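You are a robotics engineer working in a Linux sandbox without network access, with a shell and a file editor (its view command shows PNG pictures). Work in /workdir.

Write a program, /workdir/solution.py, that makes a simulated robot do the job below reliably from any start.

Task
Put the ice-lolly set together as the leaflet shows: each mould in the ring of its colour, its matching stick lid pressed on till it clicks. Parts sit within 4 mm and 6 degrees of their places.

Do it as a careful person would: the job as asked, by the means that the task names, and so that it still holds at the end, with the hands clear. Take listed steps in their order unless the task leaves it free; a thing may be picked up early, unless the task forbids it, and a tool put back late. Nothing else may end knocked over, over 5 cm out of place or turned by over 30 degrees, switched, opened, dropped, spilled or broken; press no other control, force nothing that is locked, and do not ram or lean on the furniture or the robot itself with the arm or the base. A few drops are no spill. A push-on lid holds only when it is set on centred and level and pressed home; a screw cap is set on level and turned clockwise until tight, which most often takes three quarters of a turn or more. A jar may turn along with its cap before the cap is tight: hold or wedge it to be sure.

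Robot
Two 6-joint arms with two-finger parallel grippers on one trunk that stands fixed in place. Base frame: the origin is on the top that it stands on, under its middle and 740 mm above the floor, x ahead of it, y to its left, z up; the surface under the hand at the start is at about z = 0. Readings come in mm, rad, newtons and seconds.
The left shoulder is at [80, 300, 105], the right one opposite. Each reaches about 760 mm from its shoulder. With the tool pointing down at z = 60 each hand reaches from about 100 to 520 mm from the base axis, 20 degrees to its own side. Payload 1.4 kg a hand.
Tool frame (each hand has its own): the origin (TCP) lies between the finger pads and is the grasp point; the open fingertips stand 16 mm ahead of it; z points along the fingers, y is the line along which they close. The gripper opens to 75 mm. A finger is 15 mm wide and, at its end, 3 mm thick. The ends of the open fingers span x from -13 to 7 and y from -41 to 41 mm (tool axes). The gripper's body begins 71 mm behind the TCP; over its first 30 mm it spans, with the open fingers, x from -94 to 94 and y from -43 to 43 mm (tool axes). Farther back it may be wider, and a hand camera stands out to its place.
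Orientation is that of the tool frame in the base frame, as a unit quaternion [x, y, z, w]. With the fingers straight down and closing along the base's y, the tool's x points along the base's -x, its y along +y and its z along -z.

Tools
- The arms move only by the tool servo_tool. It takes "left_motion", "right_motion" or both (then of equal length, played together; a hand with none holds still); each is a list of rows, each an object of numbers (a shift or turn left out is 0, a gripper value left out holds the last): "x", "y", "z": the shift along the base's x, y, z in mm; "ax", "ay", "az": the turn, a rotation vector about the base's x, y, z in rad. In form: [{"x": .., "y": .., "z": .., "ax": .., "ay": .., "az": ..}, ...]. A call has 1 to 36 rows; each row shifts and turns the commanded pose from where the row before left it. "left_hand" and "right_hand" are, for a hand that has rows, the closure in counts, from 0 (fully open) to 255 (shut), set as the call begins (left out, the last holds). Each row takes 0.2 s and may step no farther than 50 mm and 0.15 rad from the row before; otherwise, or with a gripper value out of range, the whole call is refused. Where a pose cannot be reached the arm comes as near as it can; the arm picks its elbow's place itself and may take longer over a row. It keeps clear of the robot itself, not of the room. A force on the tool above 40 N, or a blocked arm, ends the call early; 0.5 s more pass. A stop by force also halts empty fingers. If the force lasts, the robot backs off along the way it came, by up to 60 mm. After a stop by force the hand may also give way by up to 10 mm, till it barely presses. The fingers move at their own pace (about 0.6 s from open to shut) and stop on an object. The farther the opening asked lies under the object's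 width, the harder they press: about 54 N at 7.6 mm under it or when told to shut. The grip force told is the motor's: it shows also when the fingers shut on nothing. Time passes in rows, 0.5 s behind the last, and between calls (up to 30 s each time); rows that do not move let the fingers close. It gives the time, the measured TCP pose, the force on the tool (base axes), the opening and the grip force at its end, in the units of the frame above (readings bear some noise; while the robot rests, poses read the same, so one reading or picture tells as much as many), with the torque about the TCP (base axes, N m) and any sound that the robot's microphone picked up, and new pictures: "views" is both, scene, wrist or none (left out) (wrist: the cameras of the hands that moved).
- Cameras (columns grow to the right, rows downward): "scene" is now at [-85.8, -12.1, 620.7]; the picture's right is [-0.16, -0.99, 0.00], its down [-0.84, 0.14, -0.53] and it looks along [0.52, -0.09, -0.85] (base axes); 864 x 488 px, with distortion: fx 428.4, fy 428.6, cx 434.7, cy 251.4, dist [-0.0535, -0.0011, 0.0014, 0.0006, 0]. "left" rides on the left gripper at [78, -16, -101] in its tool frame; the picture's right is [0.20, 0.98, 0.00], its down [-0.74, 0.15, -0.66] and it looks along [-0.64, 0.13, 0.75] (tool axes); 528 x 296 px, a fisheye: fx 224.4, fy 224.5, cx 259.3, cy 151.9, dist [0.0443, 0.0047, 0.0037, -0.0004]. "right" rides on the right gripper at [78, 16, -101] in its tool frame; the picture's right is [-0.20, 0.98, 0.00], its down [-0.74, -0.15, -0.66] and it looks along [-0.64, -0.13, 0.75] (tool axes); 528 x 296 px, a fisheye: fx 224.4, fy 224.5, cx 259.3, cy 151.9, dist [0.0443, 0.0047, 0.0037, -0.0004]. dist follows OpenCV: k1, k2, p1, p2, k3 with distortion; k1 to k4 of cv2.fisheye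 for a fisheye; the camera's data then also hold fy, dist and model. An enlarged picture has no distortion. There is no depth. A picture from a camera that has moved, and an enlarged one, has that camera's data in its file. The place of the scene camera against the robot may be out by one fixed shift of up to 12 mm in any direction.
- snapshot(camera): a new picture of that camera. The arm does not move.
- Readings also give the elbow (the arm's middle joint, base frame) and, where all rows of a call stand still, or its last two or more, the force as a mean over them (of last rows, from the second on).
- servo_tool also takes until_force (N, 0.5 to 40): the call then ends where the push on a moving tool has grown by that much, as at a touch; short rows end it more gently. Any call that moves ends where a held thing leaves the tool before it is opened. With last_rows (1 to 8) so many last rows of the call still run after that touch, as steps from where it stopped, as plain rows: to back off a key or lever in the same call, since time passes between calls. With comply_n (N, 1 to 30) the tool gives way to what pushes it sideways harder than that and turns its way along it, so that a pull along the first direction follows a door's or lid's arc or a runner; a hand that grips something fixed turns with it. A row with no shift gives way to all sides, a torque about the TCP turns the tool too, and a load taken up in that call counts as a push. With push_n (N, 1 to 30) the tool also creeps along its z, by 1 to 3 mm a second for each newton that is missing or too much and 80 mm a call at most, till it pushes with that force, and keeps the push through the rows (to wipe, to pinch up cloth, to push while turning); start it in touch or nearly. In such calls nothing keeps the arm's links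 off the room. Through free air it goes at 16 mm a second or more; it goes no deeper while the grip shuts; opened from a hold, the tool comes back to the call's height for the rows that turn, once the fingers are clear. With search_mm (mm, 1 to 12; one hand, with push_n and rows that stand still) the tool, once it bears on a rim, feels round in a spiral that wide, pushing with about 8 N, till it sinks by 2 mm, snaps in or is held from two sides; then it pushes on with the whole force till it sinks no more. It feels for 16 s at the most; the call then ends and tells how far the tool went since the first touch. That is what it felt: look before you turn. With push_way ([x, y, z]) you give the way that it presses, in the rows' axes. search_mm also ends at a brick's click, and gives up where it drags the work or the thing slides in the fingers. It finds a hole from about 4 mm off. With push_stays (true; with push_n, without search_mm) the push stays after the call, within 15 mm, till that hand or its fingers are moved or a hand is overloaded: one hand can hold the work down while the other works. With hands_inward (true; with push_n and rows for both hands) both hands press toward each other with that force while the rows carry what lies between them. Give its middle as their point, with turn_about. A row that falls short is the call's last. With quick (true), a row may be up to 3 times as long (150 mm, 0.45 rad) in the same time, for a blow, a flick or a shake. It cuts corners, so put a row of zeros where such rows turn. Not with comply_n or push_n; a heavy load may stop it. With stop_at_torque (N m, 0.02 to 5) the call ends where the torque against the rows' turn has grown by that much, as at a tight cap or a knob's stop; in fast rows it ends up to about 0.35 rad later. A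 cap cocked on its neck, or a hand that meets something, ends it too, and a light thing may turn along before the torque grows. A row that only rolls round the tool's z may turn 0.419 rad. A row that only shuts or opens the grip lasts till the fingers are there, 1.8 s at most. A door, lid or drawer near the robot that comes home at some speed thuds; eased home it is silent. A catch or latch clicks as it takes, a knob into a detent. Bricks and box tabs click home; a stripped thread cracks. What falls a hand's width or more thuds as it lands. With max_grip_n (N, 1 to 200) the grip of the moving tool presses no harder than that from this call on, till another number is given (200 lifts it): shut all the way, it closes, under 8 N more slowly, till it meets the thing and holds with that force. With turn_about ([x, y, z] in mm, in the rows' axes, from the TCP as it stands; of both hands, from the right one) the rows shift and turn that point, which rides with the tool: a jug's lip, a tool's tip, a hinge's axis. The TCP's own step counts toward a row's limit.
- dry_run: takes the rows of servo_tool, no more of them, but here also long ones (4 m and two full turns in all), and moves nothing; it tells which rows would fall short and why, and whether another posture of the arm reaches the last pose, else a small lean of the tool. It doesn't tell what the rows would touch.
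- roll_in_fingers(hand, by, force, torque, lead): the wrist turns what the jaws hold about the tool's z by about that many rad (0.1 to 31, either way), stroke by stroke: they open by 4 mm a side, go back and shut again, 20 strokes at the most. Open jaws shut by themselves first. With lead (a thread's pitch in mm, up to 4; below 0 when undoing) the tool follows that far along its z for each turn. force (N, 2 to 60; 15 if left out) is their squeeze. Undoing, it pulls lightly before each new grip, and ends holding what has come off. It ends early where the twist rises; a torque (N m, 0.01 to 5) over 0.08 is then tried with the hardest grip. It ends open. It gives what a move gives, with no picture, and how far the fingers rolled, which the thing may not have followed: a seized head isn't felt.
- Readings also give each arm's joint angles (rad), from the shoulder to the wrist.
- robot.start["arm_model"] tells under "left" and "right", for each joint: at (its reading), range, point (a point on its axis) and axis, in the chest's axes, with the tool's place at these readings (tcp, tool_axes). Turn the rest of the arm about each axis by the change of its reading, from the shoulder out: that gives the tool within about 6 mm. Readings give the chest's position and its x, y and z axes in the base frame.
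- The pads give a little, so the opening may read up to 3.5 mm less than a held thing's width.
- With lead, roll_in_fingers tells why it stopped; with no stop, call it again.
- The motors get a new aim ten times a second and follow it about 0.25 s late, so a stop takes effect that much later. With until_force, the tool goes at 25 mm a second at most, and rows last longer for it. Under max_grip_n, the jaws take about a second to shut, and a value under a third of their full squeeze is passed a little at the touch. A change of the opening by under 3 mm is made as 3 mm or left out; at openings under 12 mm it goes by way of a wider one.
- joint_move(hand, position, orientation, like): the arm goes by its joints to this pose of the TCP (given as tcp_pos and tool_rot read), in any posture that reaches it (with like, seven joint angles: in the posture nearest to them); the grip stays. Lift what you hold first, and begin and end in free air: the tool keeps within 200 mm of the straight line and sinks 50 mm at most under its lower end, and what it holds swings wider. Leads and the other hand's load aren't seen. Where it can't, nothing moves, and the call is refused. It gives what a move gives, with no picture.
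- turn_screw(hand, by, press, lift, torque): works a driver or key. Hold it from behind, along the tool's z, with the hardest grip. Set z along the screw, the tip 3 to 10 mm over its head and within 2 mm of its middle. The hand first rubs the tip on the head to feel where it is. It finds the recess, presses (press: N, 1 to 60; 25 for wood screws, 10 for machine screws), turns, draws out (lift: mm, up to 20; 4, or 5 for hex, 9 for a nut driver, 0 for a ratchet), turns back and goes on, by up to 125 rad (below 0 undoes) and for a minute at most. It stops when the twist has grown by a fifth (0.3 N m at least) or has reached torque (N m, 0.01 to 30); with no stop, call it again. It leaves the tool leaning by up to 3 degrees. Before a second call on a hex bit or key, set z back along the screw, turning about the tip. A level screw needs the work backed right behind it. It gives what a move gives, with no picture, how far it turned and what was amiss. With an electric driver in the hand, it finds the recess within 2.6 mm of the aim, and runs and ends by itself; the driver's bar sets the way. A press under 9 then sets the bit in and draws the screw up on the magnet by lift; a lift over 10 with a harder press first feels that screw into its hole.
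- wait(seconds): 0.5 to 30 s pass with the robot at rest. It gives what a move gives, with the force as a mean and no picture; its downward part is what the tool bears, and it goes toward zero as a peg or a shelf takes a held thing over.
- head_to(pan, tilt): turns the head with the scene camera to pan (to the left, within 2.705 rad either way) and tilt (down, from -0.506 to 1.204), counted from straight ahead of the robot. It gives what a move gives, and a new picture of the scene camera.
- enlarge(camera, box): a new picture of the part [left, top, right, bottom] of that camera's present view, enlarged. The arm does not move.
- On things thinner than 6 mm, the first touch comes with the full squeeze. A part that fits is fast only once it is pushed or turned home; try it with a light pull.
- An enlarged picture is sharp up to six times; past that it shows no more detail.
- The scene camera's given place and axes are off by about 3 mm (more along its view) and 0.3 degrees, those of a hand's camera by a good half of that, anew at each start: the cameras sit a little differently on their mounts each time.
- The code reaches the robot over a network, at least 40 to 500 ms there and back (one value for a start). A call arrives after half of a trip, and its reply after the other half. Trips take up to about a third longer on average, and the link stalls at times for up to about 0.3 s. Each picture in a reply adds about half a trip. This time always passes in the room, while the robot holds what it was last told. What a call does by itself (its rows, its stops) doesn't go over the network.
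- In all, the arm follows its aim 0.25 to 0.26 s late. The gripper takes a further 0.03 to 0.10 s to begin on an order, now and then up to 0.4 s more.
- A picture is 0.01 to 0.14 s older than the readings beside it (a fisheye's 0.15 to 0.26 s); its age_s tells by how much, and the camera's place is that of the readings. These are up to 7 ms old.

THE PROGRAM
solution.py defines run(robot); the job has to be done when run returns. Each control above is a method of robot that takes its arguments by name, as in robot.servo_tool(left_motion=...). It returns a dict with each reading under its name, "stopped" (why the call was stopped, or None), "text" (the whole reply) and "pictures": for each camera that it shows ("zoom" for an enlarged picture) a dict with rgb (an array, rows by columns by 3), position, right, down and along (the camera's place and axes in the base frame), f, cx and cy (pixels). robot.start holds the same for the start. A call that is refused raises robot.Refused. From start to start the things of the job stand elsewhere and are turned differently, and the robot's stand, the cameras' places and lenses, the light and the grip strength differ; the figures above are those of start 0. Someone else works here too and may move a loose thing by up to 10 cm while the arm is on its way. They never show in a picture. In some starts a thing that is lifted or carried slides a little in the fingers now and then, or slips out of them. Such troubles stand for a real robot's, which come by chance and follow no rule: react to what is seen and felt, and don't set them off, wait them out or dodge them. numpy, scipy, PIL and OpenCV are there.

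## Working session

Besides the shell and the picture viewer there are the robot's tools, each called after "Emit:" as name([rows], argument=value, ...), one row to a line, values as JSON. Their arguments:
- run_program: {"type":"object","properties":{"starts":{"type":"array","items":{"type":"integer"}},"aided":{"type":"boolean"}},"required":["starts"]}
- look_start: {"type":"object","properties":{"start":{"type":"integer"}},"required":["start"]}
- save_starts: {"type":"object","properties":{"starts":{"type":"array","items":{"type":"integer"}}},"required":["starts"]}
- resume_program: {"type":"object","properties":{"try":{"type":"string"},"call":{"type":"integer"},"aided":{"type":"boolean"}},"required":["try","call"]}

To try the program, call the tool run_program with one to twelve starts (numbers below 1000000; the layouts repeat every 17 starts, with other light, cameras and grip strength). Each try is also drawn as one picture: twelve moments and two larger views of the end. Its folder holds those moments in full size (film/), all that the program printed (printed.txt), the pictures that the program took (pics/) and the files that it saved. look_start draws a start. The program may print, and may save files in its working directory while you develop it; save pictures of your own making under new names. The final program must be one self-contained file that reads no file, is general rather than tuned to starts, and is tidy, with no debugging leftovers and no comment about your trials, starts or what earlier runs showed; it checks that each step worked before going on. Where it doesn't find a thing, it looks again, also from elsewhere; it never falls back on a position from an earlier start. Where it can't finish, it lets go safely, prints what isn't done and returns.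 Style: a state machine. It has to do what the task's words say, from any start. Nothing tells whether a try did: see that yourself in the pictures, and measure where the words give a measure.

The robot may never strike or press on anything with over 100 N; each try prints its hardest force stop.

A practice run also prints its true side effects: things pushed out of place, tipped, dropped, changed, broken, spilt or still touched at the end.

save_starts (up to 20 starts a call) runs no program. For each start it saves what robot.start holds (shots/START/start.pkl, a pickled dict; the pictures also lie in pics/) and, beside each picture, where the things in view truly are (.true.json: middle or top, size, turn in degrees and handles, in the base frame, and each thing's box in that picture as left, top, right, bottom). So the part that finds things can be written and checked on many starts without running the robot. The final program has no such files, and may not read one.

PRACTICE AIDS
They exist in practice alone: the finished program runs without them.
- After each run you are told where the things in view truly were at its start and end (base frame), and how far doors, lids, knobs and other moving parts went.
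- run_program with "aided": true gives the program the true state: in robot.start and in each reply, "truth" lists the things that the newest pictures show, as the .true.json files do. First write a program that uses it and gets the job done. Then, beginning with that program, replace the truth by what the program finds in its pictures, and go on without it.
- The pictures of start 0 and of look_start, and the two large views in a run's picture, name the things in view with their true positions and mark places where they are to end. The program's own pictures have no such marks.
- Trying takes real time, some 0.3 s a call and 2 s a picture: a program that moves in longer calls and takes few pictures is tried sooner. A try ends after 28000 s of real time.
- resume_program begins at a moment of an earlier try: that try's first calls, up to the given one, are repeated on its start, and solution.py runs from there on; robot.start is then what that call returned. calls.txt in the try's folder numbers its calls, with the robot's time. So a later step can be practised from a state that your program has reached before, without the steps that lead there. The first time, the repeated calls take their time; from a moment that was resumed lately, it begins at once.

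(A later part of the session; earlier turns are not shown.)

View /workdir/v/m.png

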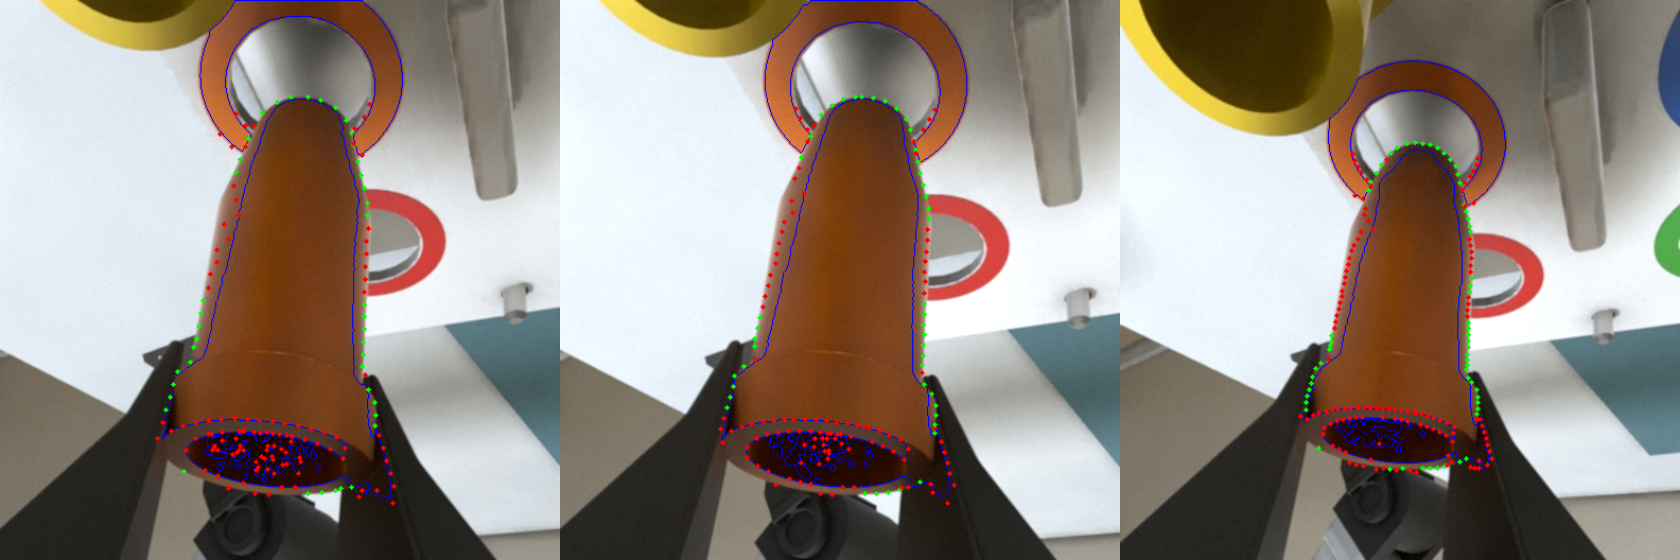

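```bash
cd /workdir && ls && wc -l src/*
```

```text
__pycache__
bench.py
build.sh
cal1.pkl
cal1.py
cal2.py
cal3.py
cal4.pkl
cal4.py
cams.pkl
core.py
dev.py
dv.py
e1.py
e2.py
ed.py
exp.py
lg.sh
lt.sh
mont.py
pics
runs
shots
solution.py
solution_stub.py
src
start0
sv.py
t1.py
t13.py
t13b.py
t_b1.py
t_b2.py
t_b3.py
t_b4.py
t_begin.py
t_dbg.py
t_edge.py
t_furn.py
t_gap.py
t_list.py
t_look.py
t_park.py
t_parts.py
t_pinch.py
t_plan.py
t_rake.py
t_rel.py
t_room.py
t_wall.py
t_world.py
tau.py
tg.py
tl.py
tl2.py
tl3.py
tq.py
tw.py
v
   291 src/old_vision.txt
   175 src/p1_geometry.py
   221 src/p2_shapes.py
   269 src/p3_vision.py
   376 src/p4_finding.py
   255 src/p5_arm.py
   483 src/p6_planning.py
   635 src/p7_job.py
  2705 total
```

```bash
cd /workdir && cat src/p7_job.py
```

```text
# ---------------------------------------------------------------------------
# The job
# ---------------------------------------------------------------------------

# The leaflet's steps, each a kind of part and the colours that it may take in any order.
STEPS = [("plate", (None,))] + [(kind, row) for kind in ("mould", "lid") for row in (COLOURS[:3], COLOURS[3:])]
PARTS = [(kind, colour) for kind, colours in STEPS for colour in colours]
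RACKS = (("mould rack", 1), ("lid rack", -1))
PRESS_FORCES = (7, 13, 18, 24, 30)
HEAD = {"pan": -0.12, "tilt": 0.97}
HEAD_ASIDE = ({"pan": -0.9, "tilt": 1.05}, {"pan": 0.75, "tilt": 1.05})
IN_HAND = (4, 4, 4, 0.15, 0.15, 0.15)
LEVEL = (4, 4, 2, 0.004, 0.004, 0.02)
STILL = (4, 4, 2, 0.004, 0.004, 0.06)
IN_RING = (0.7, 0.7, 1.0, 0.2, 0.2, 0.02)
RING_DEPTH = 44.0       # how far under its mouth a seated mould passes through its ring
MOST_TROUBLES, MOST_LOOKS, MOST_CARRIES = 30, 14, 9


def carried(tool, old, new, round_part):
    """The tool pose that follows a part from one pose to another; a round part's turn about its axis is left out."""
    turn = turn_from_to(old[:3, 2], new[:3, 2]) if round_part else rotvec(new @ inv(old))
    return shifted(turned(tool, turn, old[:3, 3]), new[:3, 3] - old[:3, 3])


def extent(members, margin):
    """Points that bound the members with a margin."""
    corners = np.vstack([points for _, shape, T in members for points in shape.corners(T, 8)])
    return np.vstack([corners + margin * way for way in np.vstack([np.eye(3), -np.eye(3)])])


class Job:
    """The state machine. Each state is a method that returns the next one."""

    def __init__(self, robot):
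        self.robot = robot
        self.arms = [Arm(robot, hand) for hand in HANDS]
        self.things = [Thing("robot", HERE)]
        self.planner = Planner(self.arms, self.things)
        self.white = self.lens = None
        self.level = HERE
        self.part = self.seat = self.arm = self.take = self.put = self.hold = None
        self.to_seat = False
        self.had_plate = False      # the plate has been seated on the stand
        self.clicked = set()        # the colours whose lids have clicked home
        self.way_back = []          # tool poses that lead the working hand back into free space
        self.visited = []           # postures from which a hand has looked since the last carry
        self.unseen = NOTHING       # places where a missing part may still be
        self.troubles = self.searches = self.retries = 0
        self.carries = dict.fromkeys(PARTS, 0)

    def run(self, state):
        while state:
            try:
                state = state()
            except (Trouble, self.robot.Refused, ValueError) as trouble:
                print(f"{state.__name__}: {trouble}")
                self.troubles += 1
                beyond = self.troubles - MOST_TROUBLES
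                state = self.recover if beyond < 0 else self.give_up if beyond < 3 else self.report

    # What is known

    def known(self, kind, colour=None):
        return next((thing for thing in self.things if (thing.kind, thing.colour) == (kind, colour)), None)

    def note(self, thing):
        if thing:
            self.things[:] = [other for other in self.things if other.name != thing.name] + [thing]

    def seat_of(self, kind, colour):
        plate = self.known("plate")
        plate_T = plate.T if kind != "plate" and plate and plate.seated else self.known("stand").T @ pose(PLATE_TOP * EZ)
        return plate_T if kind == "plate" else plate_T @ pose((*RINGS[colour], MOULD_TOP - PLATE_TOP))

    def in_ring(self, part):
        """Whether a mould, open or closed, is in its ring, upright or not."""
        plate = self.known("plate")
        return (bool(plate) and plate.seated and (part.kind == "mould" or part.colour in self.clicked)
                and alike(part.T, self.seat_of("mould", part.colour), 25, 0.45))

    def set_before(self, last):
        """The members of the set as it will stand up to the end of that part's step, without the part."""
        count = 1 + next(k for k, (kind, colours) in enumerate(STEPS) if kind == last.kind and last.colour in colours)
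        return members_of([Thing(kind, self.seat_of(kind, colour), colour) for kind, colours in STEPS[:count]
                           for colour in colours if (kind, colour) != (last.kind, last.colour)])

    def undone(self):
        return [name for name in PARTS if not (self.known(*name) and self.known(*name).seated)]

    def loose(self):
        """The parts that are still to be seated and have not been given up, in the leaflet's order."""
        return [self.known(*name) for name in self.undone() if self.known(*name) and self.carries[name] < MOST_CARRIES]

    def next_step(self):
        undone = self.undone()
        ready = [part for part in self.loose()
                 if {"plate": None, "mould": PARTS[0], "lid": ("mould", part.colour)}[part.kind] not in undone]
        steps = ([part for part in ready if part.kind == kind and part.colour in colours] for kind, colours in STEPS)
        return next(filter(None, steps), [])

    # Moving and looking

    def go(self, arm, q, margin=25.0):
        holding = arm is self.arm and self.hold is not None
        load = apply(self.hold, self.part.skin()) if holding else NOTHING
        arm.sweep(self.planner.space(arm, self.part if holding else None).travel(q, load, margin))

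    def park(self, keep=None):
        for arm in self.arms:
            if arm is not keep and norm(arm.target - PARK) > 0.2:
                self.go(arm, PARK)

    def look_toward(self, points):
        """Takes a hand to a new posture from which it sees the most of the points. Tells which hand and which points."""
        choices = []
        for arm in self.arms:
            q, sizes = self.planner.space(arm).lookouts(points, 30.0)
            novelty = np.min([np.ones(len(q))] + [norm(arm.camera(q)[:, :3, 3] - eye) / 150 for eye in self.visited], 0)
            choices += zip(sizes.sum(1) * novelty, [arm] * len(q), q, sizes > 0)
        _, arm, q, seen = max(choices, key=lambda choice: choice[0], default=(0, None, None, [False]))
        if not np.any(seen):
            return None, seen
        self.park(keep=arm)
        self.go(arm, q, 30.0)
        self.visited.append(arm.camera()[:3, 3])
        return arm, seen

    def hidden_places(self):
        """Points just over the table that the scene camera does not see well."""
        points = np.array(list(product(np.arange(20, 780, 40), np.arange(-780, 640, 40), [28.0])))
        obstacles = Obstacles(members_of(self.things) + [member for arm in self.arms for member in arm.members()])
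        points = points[obstacles.clearance(points[:, None], 0.0, 12.0) >= 12]
        lines = np.moveaxis(np.linspace(points, self.planner.eye, 50)[1:-12], 0, 1)
        return points[(obstacles.clearance(lines, 0.0, 10.0) < 10) | ~self.lens.shows(self.lens.project(points), 10)]

    def scene_view(self, picture):
        return View(picture, self.white, self.level @ camera_pose(picture))

    def scene_close_up(self, points):
        pixels = self.lens.project(points)
        half = np.clip((np.ptp(pixels, axis=0) / (16, 9)).max() * np.array([8, 4.5]), (96, 54), self.lens.size / 2)
        middle = np.clip((pixels.min(0) + pixels.max(0)) / 2, half, self.lens.size - half)
        box = [int(n) for n in np.r_[middle - half, middle + half]]
        return self.scene_view(self.robot.enlarge(camera="scene", box=box)["pictures"]["zoom"])

    def mosaic(self):
        width, height = self.lens.size
        tile = np.array([304, 171])
        corners = product(np.linspace(0, width - tile[0], 3), np.linspace(0, height - tile[1], 3))
        boxes = [[int(n) for n in (*corner, *(corner + tile))] for corner in corners]
        return self.scene_view(stitch([self.robot.enlarge(camera="scene", box=box)["pictures"]["zoom"] for box in boxes]))

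    def assess(self, thing, view, slack, reach=12.0):
        """The pose at which the view shows a thing that is expected nearby, and how well (0 if not at all)."""
        others, floor = [other for other in self.things if other is not thing], -np.inf
        if thing.colour in self.clicked:
            thing = Thing("closed mould", thing.T, thing.colour)
            others = [other for other in others if other.colour != thing.colour]
        plate = self.known("plate")
        if thing.shape and plate and plate.seated and np.all(np.abs(apply(inv(plate.T), thing.middle())[:2]) < (110, 70)):
            floor = PLATE_TOP       # the steel below mirrors the part
        fit = fit_thing(thing, view, slack, reach, others, floor, -RING_DEPTH * (slack is IN_RING))
        if fit.count < 30 or fit.share < 0.28:
            return fit.T, 0.0
        if not thing.shape:
            return fit.T, fit.share
        sight = Sight(view, self.things, halo=int(3 * view.focal[0] / norm(thing.middle() - view.T[:3, 3])))
        shown, missing = sight.agreement(Thing(thing.kind, fit.T), view.mask(thing.colour))
        return fit.T, (missing < 0.3 * shown) * (shown - 2 * missing) * (0.3 + 0.7 * fit.share)

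    def measured(self, thing, view, slack, reach=12.0):
        T, merit = self.assess(thing, view, slack, reach)
        return T if merit > 0 else None

    def likeliest(self, thing, view, trials):
        """The best of several fits, each given as a pose to begin from, its slack, its reach and its weight."""
        before, results = thing.T, []
        for thing.T, slack, reach, weight in trials:
            T, merit = self.assess(thing, view, slack, reach)
            results.append((weight * merit, T))
        thing.T = before
        merit, T = max(results, key=lambda result: result[0])
        return T if merit > 0 else None

    def locate(self, thing, view, slack, reach=12.0):
        T = self.measured(thing, view, slack, reach)
        if T is None:
            raise Trouble(f"the {thing.name} is not where it was")
        return T

    def ring_in(self, view):
        """The present part's seat, as the view shows the plate."""
        plate = self.known("plate")
        return self.locate(plate, view, LEVEL) @ inv(plate.T) @ self.seat

    def judge(self, part, view):
        """Measures a part in a view of the scene camera and notes if it is seated. Tells if it was made out."""
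        plate, stand, upright = self.known("plate"), self.known("stand"), self.in_ring(part)
        if upright:
            T = self.measured(plate, view, LEVEL)
            plate.T = plate.T if T is None else pose(T[:3, 3] * (1, 1, 0) + PLATE_TOP * EZ, yaw_of(T) * EZ)
            part.T = self.seat_of(part.kind, part.colour)
        T = self.measured(part, view, IN_RING, 21) if upright else self.measured(part, view, NEARBY)
        if T is None:
            return False
        if part is plate:
            part.seated = bool(stand) and np.all(np.less(apart(self.seat_of("plate", None), T), (3.5, 0.035)))
            self.had_plate |= part.seated
        else:
            part.seated = upright and alike(part.T, T, 4.0, rad(4.5))
        part.T, part.sure = part.T if upright and part.seated else T, True
        self.join(part)
        return True

    def join(self, part):
        """Keeps a lid that has clicked home and its mould together."""
        if part.colour in self.clicked:
            for kind, seated in (("lid", part.seated), ("mould", self.in_ring(part))):
                other = self.known(kind, part.colour) or Thing(kind, part.T, part.colour)
                other.T, other.seated = part.T, seated
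                self.note(other)

    def find_missing(self, view):
        """Finds the things that are not known, and returns the parts among them."""
        before = list(self.things)
        if not self.known("plate"):
            self.note(find_plate(view))
        plate = self.known("plate")
        if plate and plate not in before and abs(plate.T[2, 3] - PLATE_TOP) < 5 and plate.T[2, 2] > 0.998:
            plate.seated = self.had_plate
            if plate.seated:
                self.note(Thing("stand", flat_pose(*plate.T[:2, 3], 0, yaw_of(plate.T))))
        if not self.known("stand"):
            self.note(find_stand(view))
        sight = Sight(view, self.things)
        for colour in COLOURS:
            kinds = KINDS[:1] if colour in self.clicked else KINDS
            for part in sight.find_parts(colour, [kind for kind in kinds if not self.known(kind, colour)]):
                self.note(part)
                self.join(part)
        return [thing for thing in self.things if thing not in before and thing.shape]

    def take_stock(self, view):
        """Forgets what the view contradicts and finds what is missing."""
        for thing in (find_leaflet(view), find_basket(view), *(find_rack(view, *rack) for rack in RACKS)):
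            self.note(thing)
        sight = Sight(view, self.things)
        self.things[:] = [thing for thing in self.things if sight.confirms(thing)]
        for colour in self.clicked:
            if not all(self.known(kind, colour) for kind in KINDS):
                self.things[:] = [thing for thing in self.things if thing.colour != colour]
        if self.part in self.things and not self.part.sure and not self.judge(self.part, view):
            self.things.remove(self.part)
        for part in self.find_missing(view):
            if self.in_ring(part):
                self.judge(part, view)

    def holding(self):
        return self.hold is not None and self.fingers_stopped()

    def fingers_stopped(self):
        """Whether the fingers have stopped at about the part's width. Its edges sink into the pads."""
        return self.arm.gap > 0.85 * self.take.width - 2.5

    def measure_hold(self, also=()):
        """Finds how the part lies in the hand, where it may have slid, and returns the view."""
        arm, part = self.arm, self.part
        if not self.holding():
            raise Trouble(f"the {part.name} is no longer in the hand")
        part.T = arm.tool() @ self.hold
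        view = arm.look_closely(extent(part.placed() + list(also), 10))
        T = self.likeliest(part, view, [(arm.tool() @ spin(1, turn) @ self.hold, IN_HAND, reach, weight) for turn, reach, weight
                                        in ((0, 8, 1.15), (0, 21, 1), (0.3, 21, 1), (-0.3, 21, 1))])
        if T is None:
            raise Trouble(f"the {part.name} cannot be made out in the hand")
        part.T, self.hold = T, inv(arm.tool()) @ T
        return view

    def bring(self, T, height, **options):
        """Moves the held part to that height over a pose. Tells if it touched something."""
        tool = self.arm.tool(self.arm.target)
        touched = self.arm.glide(carried(tool, tool @ self.hold, shifted(T, height * EZ), self.part.shape), **options)
        self.part.T = self.arm.tool() @ self.hold
        return touched

    def hover(self, T, height):
        self.bring(T, height)
        self.arm.settle()
        self.part.T = self.arm.tool() @ self.hold
< truncated lines 293-320 >
...n self.calibrate

    def calibrate(self):
        """Shows each hand's camera the things on its side of the table from several postures."""
        points = np.array([apply(T, shape.height.max() * EZ) for thing in self.things if thing.sure
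                           for colour, shape, T in thing.placed() if colour in COLOURS])
        for arm in self.arms:
            self.park(keep=arm)
            own = points[np.argsort(norm(points - ARM_BASE[arm.hand] - 300 * EX))[:6 if arm.hand == "left" else 12]]
            visited, doubt = [], 32.0
            while len(visited) < 5 or doubt > 8:
                if len(visited) == 12:
                    raise Trouble(f"the {arm.hand} arm could not be calibrated")
                margin = 30 + doubt
                q, seen = self.planner.space(arm).lookouts(own, margin)
                novelty = np.min([norm((q - old) * (1.5, 1.5, 1.5, 1, 1, 0.6)) for old in visited or [PARK]], 0)
                visited.append(q[np.argmax(np.minimum(seen.sum(1), 5) * np.minimum(novelty, 1.5 if visited else 0.1))])
                self.go(arm, visited[-1], margin)
                miss = arm.learn(arm.look(), self.things, doubt)
                doubt = np.clip(max(1.5 * miss, 0.6 * doubt), 7, 32)
        return self.check

    def check(self):
        """Makes sure with the scene camera that everything is where it is believed to be."""
        self.park()
        sight = Sight(self.scene_view(self.robot.snapshot(camera="scene")["pictures"]["scene"]), self.things)
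        return self.choose if all(sight.confirms(thing) for thing in self.things if thing.sure) else self.survey

    def survey(self):
        self.park()
        self.take_stock(self.mosaic())
        return self.choose

    def search(self):
        """Looks for missing things, first with the head turned aside, then with the hands' cameras."""
        self.searches += 1
        if self.searches <= len(HEAD_ASIDE):
            self.park()
            self.robot.head_to(**HEAD_ASIDE[self.searches - 1])
            view = self.mosaic()
            self.robot.head_to(**HEAD)
            self.unseen = self.hidden_places()
            self.unseen = self.unseen[~(view.shows(view.project(self.unseen), 30) & (self.unseen[:, 0] > 200)
                                        & ~self.lens.shows(self.lens.project(self.unseen), 10))]
        else:
            arm, seen = self.look_toward(self.unseen)
            if not arm:
                self.searches = MOST_LOOKS
                return self.survey
            view, self.unseen = arm.look(), self.unseen[~seen]
        self.find_missing(view)
        return self.choose

    def inspect(self):
        """Has a hand's camera look at a part that the scene camera has not made out."""
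        part = self.part
        arm, _ = self.look_toward(apply(part.T, part.skin(30.0)))
        if not arm or len(self.visited) > 3 + self.searches:
            part.sure = True
            return self.choose
        arm.learn(arm.look(), self.things, 7.0)
        view = arm.look_closely(extent(part.placed(), 35))
        self.things.remove(part)
        self.find_missing(view)
        return self.choose

    def choose(self):
        """Decides what to do next: find, inspect, clear away or seat a part."""
        if self.known("stand") and all(self.known(*name) for name in PARTS):
            self.searches = 0
        elif self.searches < MOST_LOOKS:
            return self.search
        step = self.next_step() if self.known("stand") else []
        if not step:
            return self.finish
        for part in self.loose():
            if not part.sure and (part in step or self.crowds_set(part)):
                self.part = part
                return self.inspect
        for part in self.loose():
            if self.crowds_set(part) and not part.cleared and part is not step[0] and not self.in_ring(part):
                part.cleared, built = True, self.set_before(part)
                if self.crowds_set(part, 5) or self.planner.pick_risk(part, built) > self.planner.pick_risk(part) + 2 * REGRIP_RISK:
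                    if self.adopt(part, lambda seat: self.planner.aside(part, seat, built) or self.planner.pinch(part, WORST_RISK)):
                        return self.reach
        for part in step:
            if self.adopt(part, lambda seat: self.planner.to_seat(part, seat)):
                return self.reach
        for part in step:
            if self.adopt(part, lambda seat: self.planner.rake(part)):
                return self.reach
        for part, other in product(step, self.loose()):
            if other is not part and other.shape and norm(other.middle() - part.middle()) < 160:
                room = [(None, Round([(150, 150), (0, 150)]), pose(part.middle() * (1, 1, 0)))]
                if self.adopt(other, lambda seat: self.planner.aside(other, seat, room + self.set_before(other))):
                    return self.reach
        self.carries[step[0].kind, step[0].colour] += MOST_CARRIES / 3
        step[0].sure = not step[0].shape
        raise Trouble(f"no way to take the {step[0].name}")

    def crowds_set(self, part, distance=130.0):
        base = self.known("stand").placed()[:1]
        return part.shape and Obstacles(base).clearance(part.middle()[None] * (1, 1, 0) + 8 * EZ, 0.0, distance) < distance

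    def adopt(self, part, plan):
        """Makes a carry of a part the present one, if there is one."""
        seat = self.seat_of(part.kind, part.colour)
        move = plan(seat)
        if move:
            self.part, self.seat, self.take, self.put, self.arm = part, seat, move.take, move.put, move.take.arm
            self.to_seat, self.retries, self.visited = bool(move.put) and move.put.part_T is seat, 0, []
            self.carries[part.kind, part.colour] += 1
        return move

    def reach(self):
        """Brings the open hand before the part and looks at it closely."""
        arm, part, take = self.arm, self.part, self.take
        self.park(keep=arm)
        arm.set_fingers(take.opening())
        self.go(arm, arm.solve(shifted(take.tool, take.empty[-1]))[0])
        arm.settle(5.0)
        arm.learn(arm.look(), self.things, 7.0)
        view = arm.look_closely(extent(part.placed(), 14))
        part.sure = part.seated = part.cleared = False
        T = self.likeliest(part, view, [(part.T, LEANING, 21, 1)] if self.in_ring(part) else
                           [(part.T, STILL, 12, 1.15), (part.T, NEARBY, 12, 1)])
        if T is None and not (part.shape and Sight(view, self.things, halo=8).confirms(part)):
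            raise Trouble(f"the {part.name} is not where it was")
        part.T = part.T if T is None else T
        take.tool = carried(take.tool, take.part_T, part.T, part.shape)
        if not take.is_free():
            part.sure = True
            return self.choose
        return self.approach

    def approach(self):
        """Moves the fingers in round or behind the part."""
        arm, take = self.arm, self.take
        self.way_back = [shifted(take.tool, shift) for shift in take.empty]
        self.planner.failed.append(take.tool)
        if arm.glide(*self.way_back[::-1], take.tool, touch=12):
            raise Trouble(f"the hand met something on its way to the {self.part.name}")
        arm.settle()
        return self.rake if take.rakes else self.grasp

    def rake(self):
        end, *self.way_back = [shifted(self.take.tool, shift) for shift in self.take.loaded]
        if self.arm.glide(end, touch=12):
            self.way_back = [shifted(self.take.tool, shift) for shift in [0 * EZ] + self.take.empty]
        self.arm.glide(*self.way_back)
        self.way_back = []
        self.things.remove(self.part)
        return self.survey

    def grasp(self):
        """Takes the part and lifts it, unless it only has to be stood upright in its ring."""
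        arm, part, take = self.arm, self.part, self.take
        arm.set_fingers(0)
        if not self.fingers_stopped() or arm.gap > take.width + 3.5:
            raise Trouble(f"the fingers closed to {arm.gap} mm on the {part.name}")
        arm.opening, arm.clicks, self.hold, self.way_back = take.width, 0, inv(take.tool) @ part.T, []
        if not self.put:
            self.hold = squared(self.hold)
        if self.to_seat and self.in_ring(part):
            self.put, self.way_back = take, [shifted(take.tool, shift) for shift in take.loaded]
            return self.seat_mould
        arm.glide(*[shifted(take.tool, shift) for shift in take.loaded])
        self.measure_hold()
        self.planner.failed.pop()
        return self.carry

    def carry(self):
        """Takes the part to where it is to be put down, as it now lies in the hand."""
        arm, part = self.arm, self.part
        put = self.put and self.planner.stance_for(arm, part, self.hold, self.take.width, self.put.part_T, WORST_RISK)
        if not put:
            return self.unload
        self.put, planned = put, self.hold
        self.go(arm, arm.solve(shifted(put.tool, put.loaded[-1]))[0])
        self.measure_hold()
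        if not alike(self.hold, planned, 5, 0.1):
            return self.carry
        self.way_back = [shifted(put.tool, shift) for shift in put.loaded]
        if not self.to_seat:
            return self.lay_down
        return {"plate": self.seat_plate, "mould": self.seat_mould, "lid": self.seat_lid}[part.kind]

    def unload(self):
        """Finds a place where the part in the hand can be laid down."""
        self.to_seat, self.put = False, self.planner.set_down(self.arm, self.part, self.hold, self.take.width, self.seat)
        return self.carry if self.put else self.let_go

    def lay_down(self):
        arm, put = self.arm, self.put
        arm.learn(arm.look(), self.things, 7.0)
        tool = carried(put.tool, put.tool @ self.hold, put.part_T, self.part.shape)
        arm.settle()
        arm.glide(*[shifted(tool, shift) for shift in put.loaded[::-1]], shifted(tool, 0.5 * EZ), touch=7)
        if apart(arm.tool(), tool)[0] > 12:
            raise Trouble(f"the {self.part.name} met something on its way down")
        return self.release

    def seat_plate(self):
        """Lines the plate up with the pins as the scene camera sees both, and lowers it."""
        plate, target = self.part, self.seat
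        holes = PIN_X * np.outer((-1, 1), EX)
        for _ in range(5):
            self.hover(target, 25)
            seen = self.locate(plate, self.scene_close_up(extent(plate.placed(), 10)), (5, 5, 0.3, 0.002, 0.002, 0.03))
            target = plate.T @ inv(seen) @ self.seat
            if norm((apply(seen, holes) - apply(self.seat, holes))[:, :2]).max() < 1.5:
                break
        self.lower(target, 1, 4.3, step=4, touch=14)
        self.measure_hold()
        if not alike(plate.T, target, 6, 0.05):
            raise Trouble("the plate did not go down over the pins")
        return self.release

    def seat_mould(self):
        """Lines the mould up with its ring as the hand's camera sees both, and lowers it without pushing.

        Should its shoulder catch on the ring, it slides home once it is let go.
        """
        mould = self.part
        if not self.in_ring(mould):
            self.hover(self.seat, 54)
        target = self.ring_in(self.measure_hold([m for m in self.known("plate").placed() if m[0] == mould.colour]))
        self.hover(target, np.clip(mould.T[2, 3] - target[2, 3] + 5, 5, 47))
        self.lower(target, 2, 16, touch=7)
        return self.release

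    def seat_lid(self):
        """Lines the lid up with its mould as the hand's camera sees both, and sets it in."""
        mould = self.known("mould", self.part.colour)
        self.hover(mould.T, 60)
        target = self.locate(mould, self.measure_hold(mould.placed()), LEVEL)
        self.hover(target, 13)
        self.lower(target, 0, 4.3, step=3, touch=14)
        return self.press

    def press(self):
        """Presses the lid straight down, harder and harder, until it clicks."""
        arm, lid = self.arm, self.part
        for before, force in zip((0,) + PRESS_FORCES, PRESS_FORCES):
            arm.push(lid.T[:3, 3], before, force)
            if arm.clicks or arm.force[2] > 28:
                break
        arm.push(lid.T[:3, 3], force, 0)
        if not arm.clicks:
            raise Trouble(f"the {lid.name} did not click")
        return self.release

    def release(self):
        arm, part = self.arm, self.part
        if arm.clicks and part.kind == "lid":
            self.clicked.add(part.colour)
        tool = arm.tool(arm.target)
        part.T = self.seat if self.to_seat else self.put.part_T
        self.hold, self.way_back = None, [shifted(tool, shift) for shift in self.put.empty]
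        arm.set_fingers(self.put.opening())
        arm.glide(*self.way_back)
        self.way_back = []
        return self.verify

    def verify(self):
        """Measures with the scene camera where the part has come to rest."""
        self.park()
        return self.check if self.judge(self.part, self.scene_close_up(extent(self.part.placed(), 15))) else self.survey

    def recover(self):
        """Backs away. A part that is still in the hand gets two more tries and is then laid down."""
        if self.hold is not None and not self.holding():
            self.things.remove(self.part)
            self.hold = None
        for arm in self.arms:
            arm.retreat()
        if self.holding() and self.part.kind == "lid" and (self.arm.clicks or self.part.colour in self.clicked):
            return self.release
        way_back, self.way_back = self.way_back, []
        if way_back:
            if not self.holding():
                self.arm.set_fingers(self.take.opening())
            self.arm.glide(*way_back)
        if not self.holding():
            return self.survey
        self.retries += 1
        return self.carry if self.retries <= 2 else self.unload if self.retries <= 4 else self.let_go

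    def let_go(self):
        """Lowers the part in the hand straight down until it rests on something, and leaves it there."""
        arm, tool = self.arm, self.arm.tool()
        drop = apply(tool @ self.hold, self.part.skin())[:, 2].min()
        drops = [d for d in np.linspace(0, drop, 30) if along(arm, tool, [-d * EZ])[1].min() > 0]
        arm.glide(shifted(tool, -max(drops, default=0.0) * EZ), touch=5)
        self.things.remove(self.part)
        self.hold = None
        arm.set_fingers(arm.gap + SPARE_OPENING)
        arm.glide(tool)
        return self.survey if self.troubles < MOST_TROUBLES else self.finish

    def give_up(self):
        return self.let_go if self.holding() else self.finish

    def finish(self):
        self.park()
        return self.report

    def report(self):
        for kind, colour in self.undone():
            print(f"not done: the {Thing(kind, HERE, colour).name} is not in its place")
        return None


def run(robot):
    job = Job(robot)
    job.run(job.begin)
```

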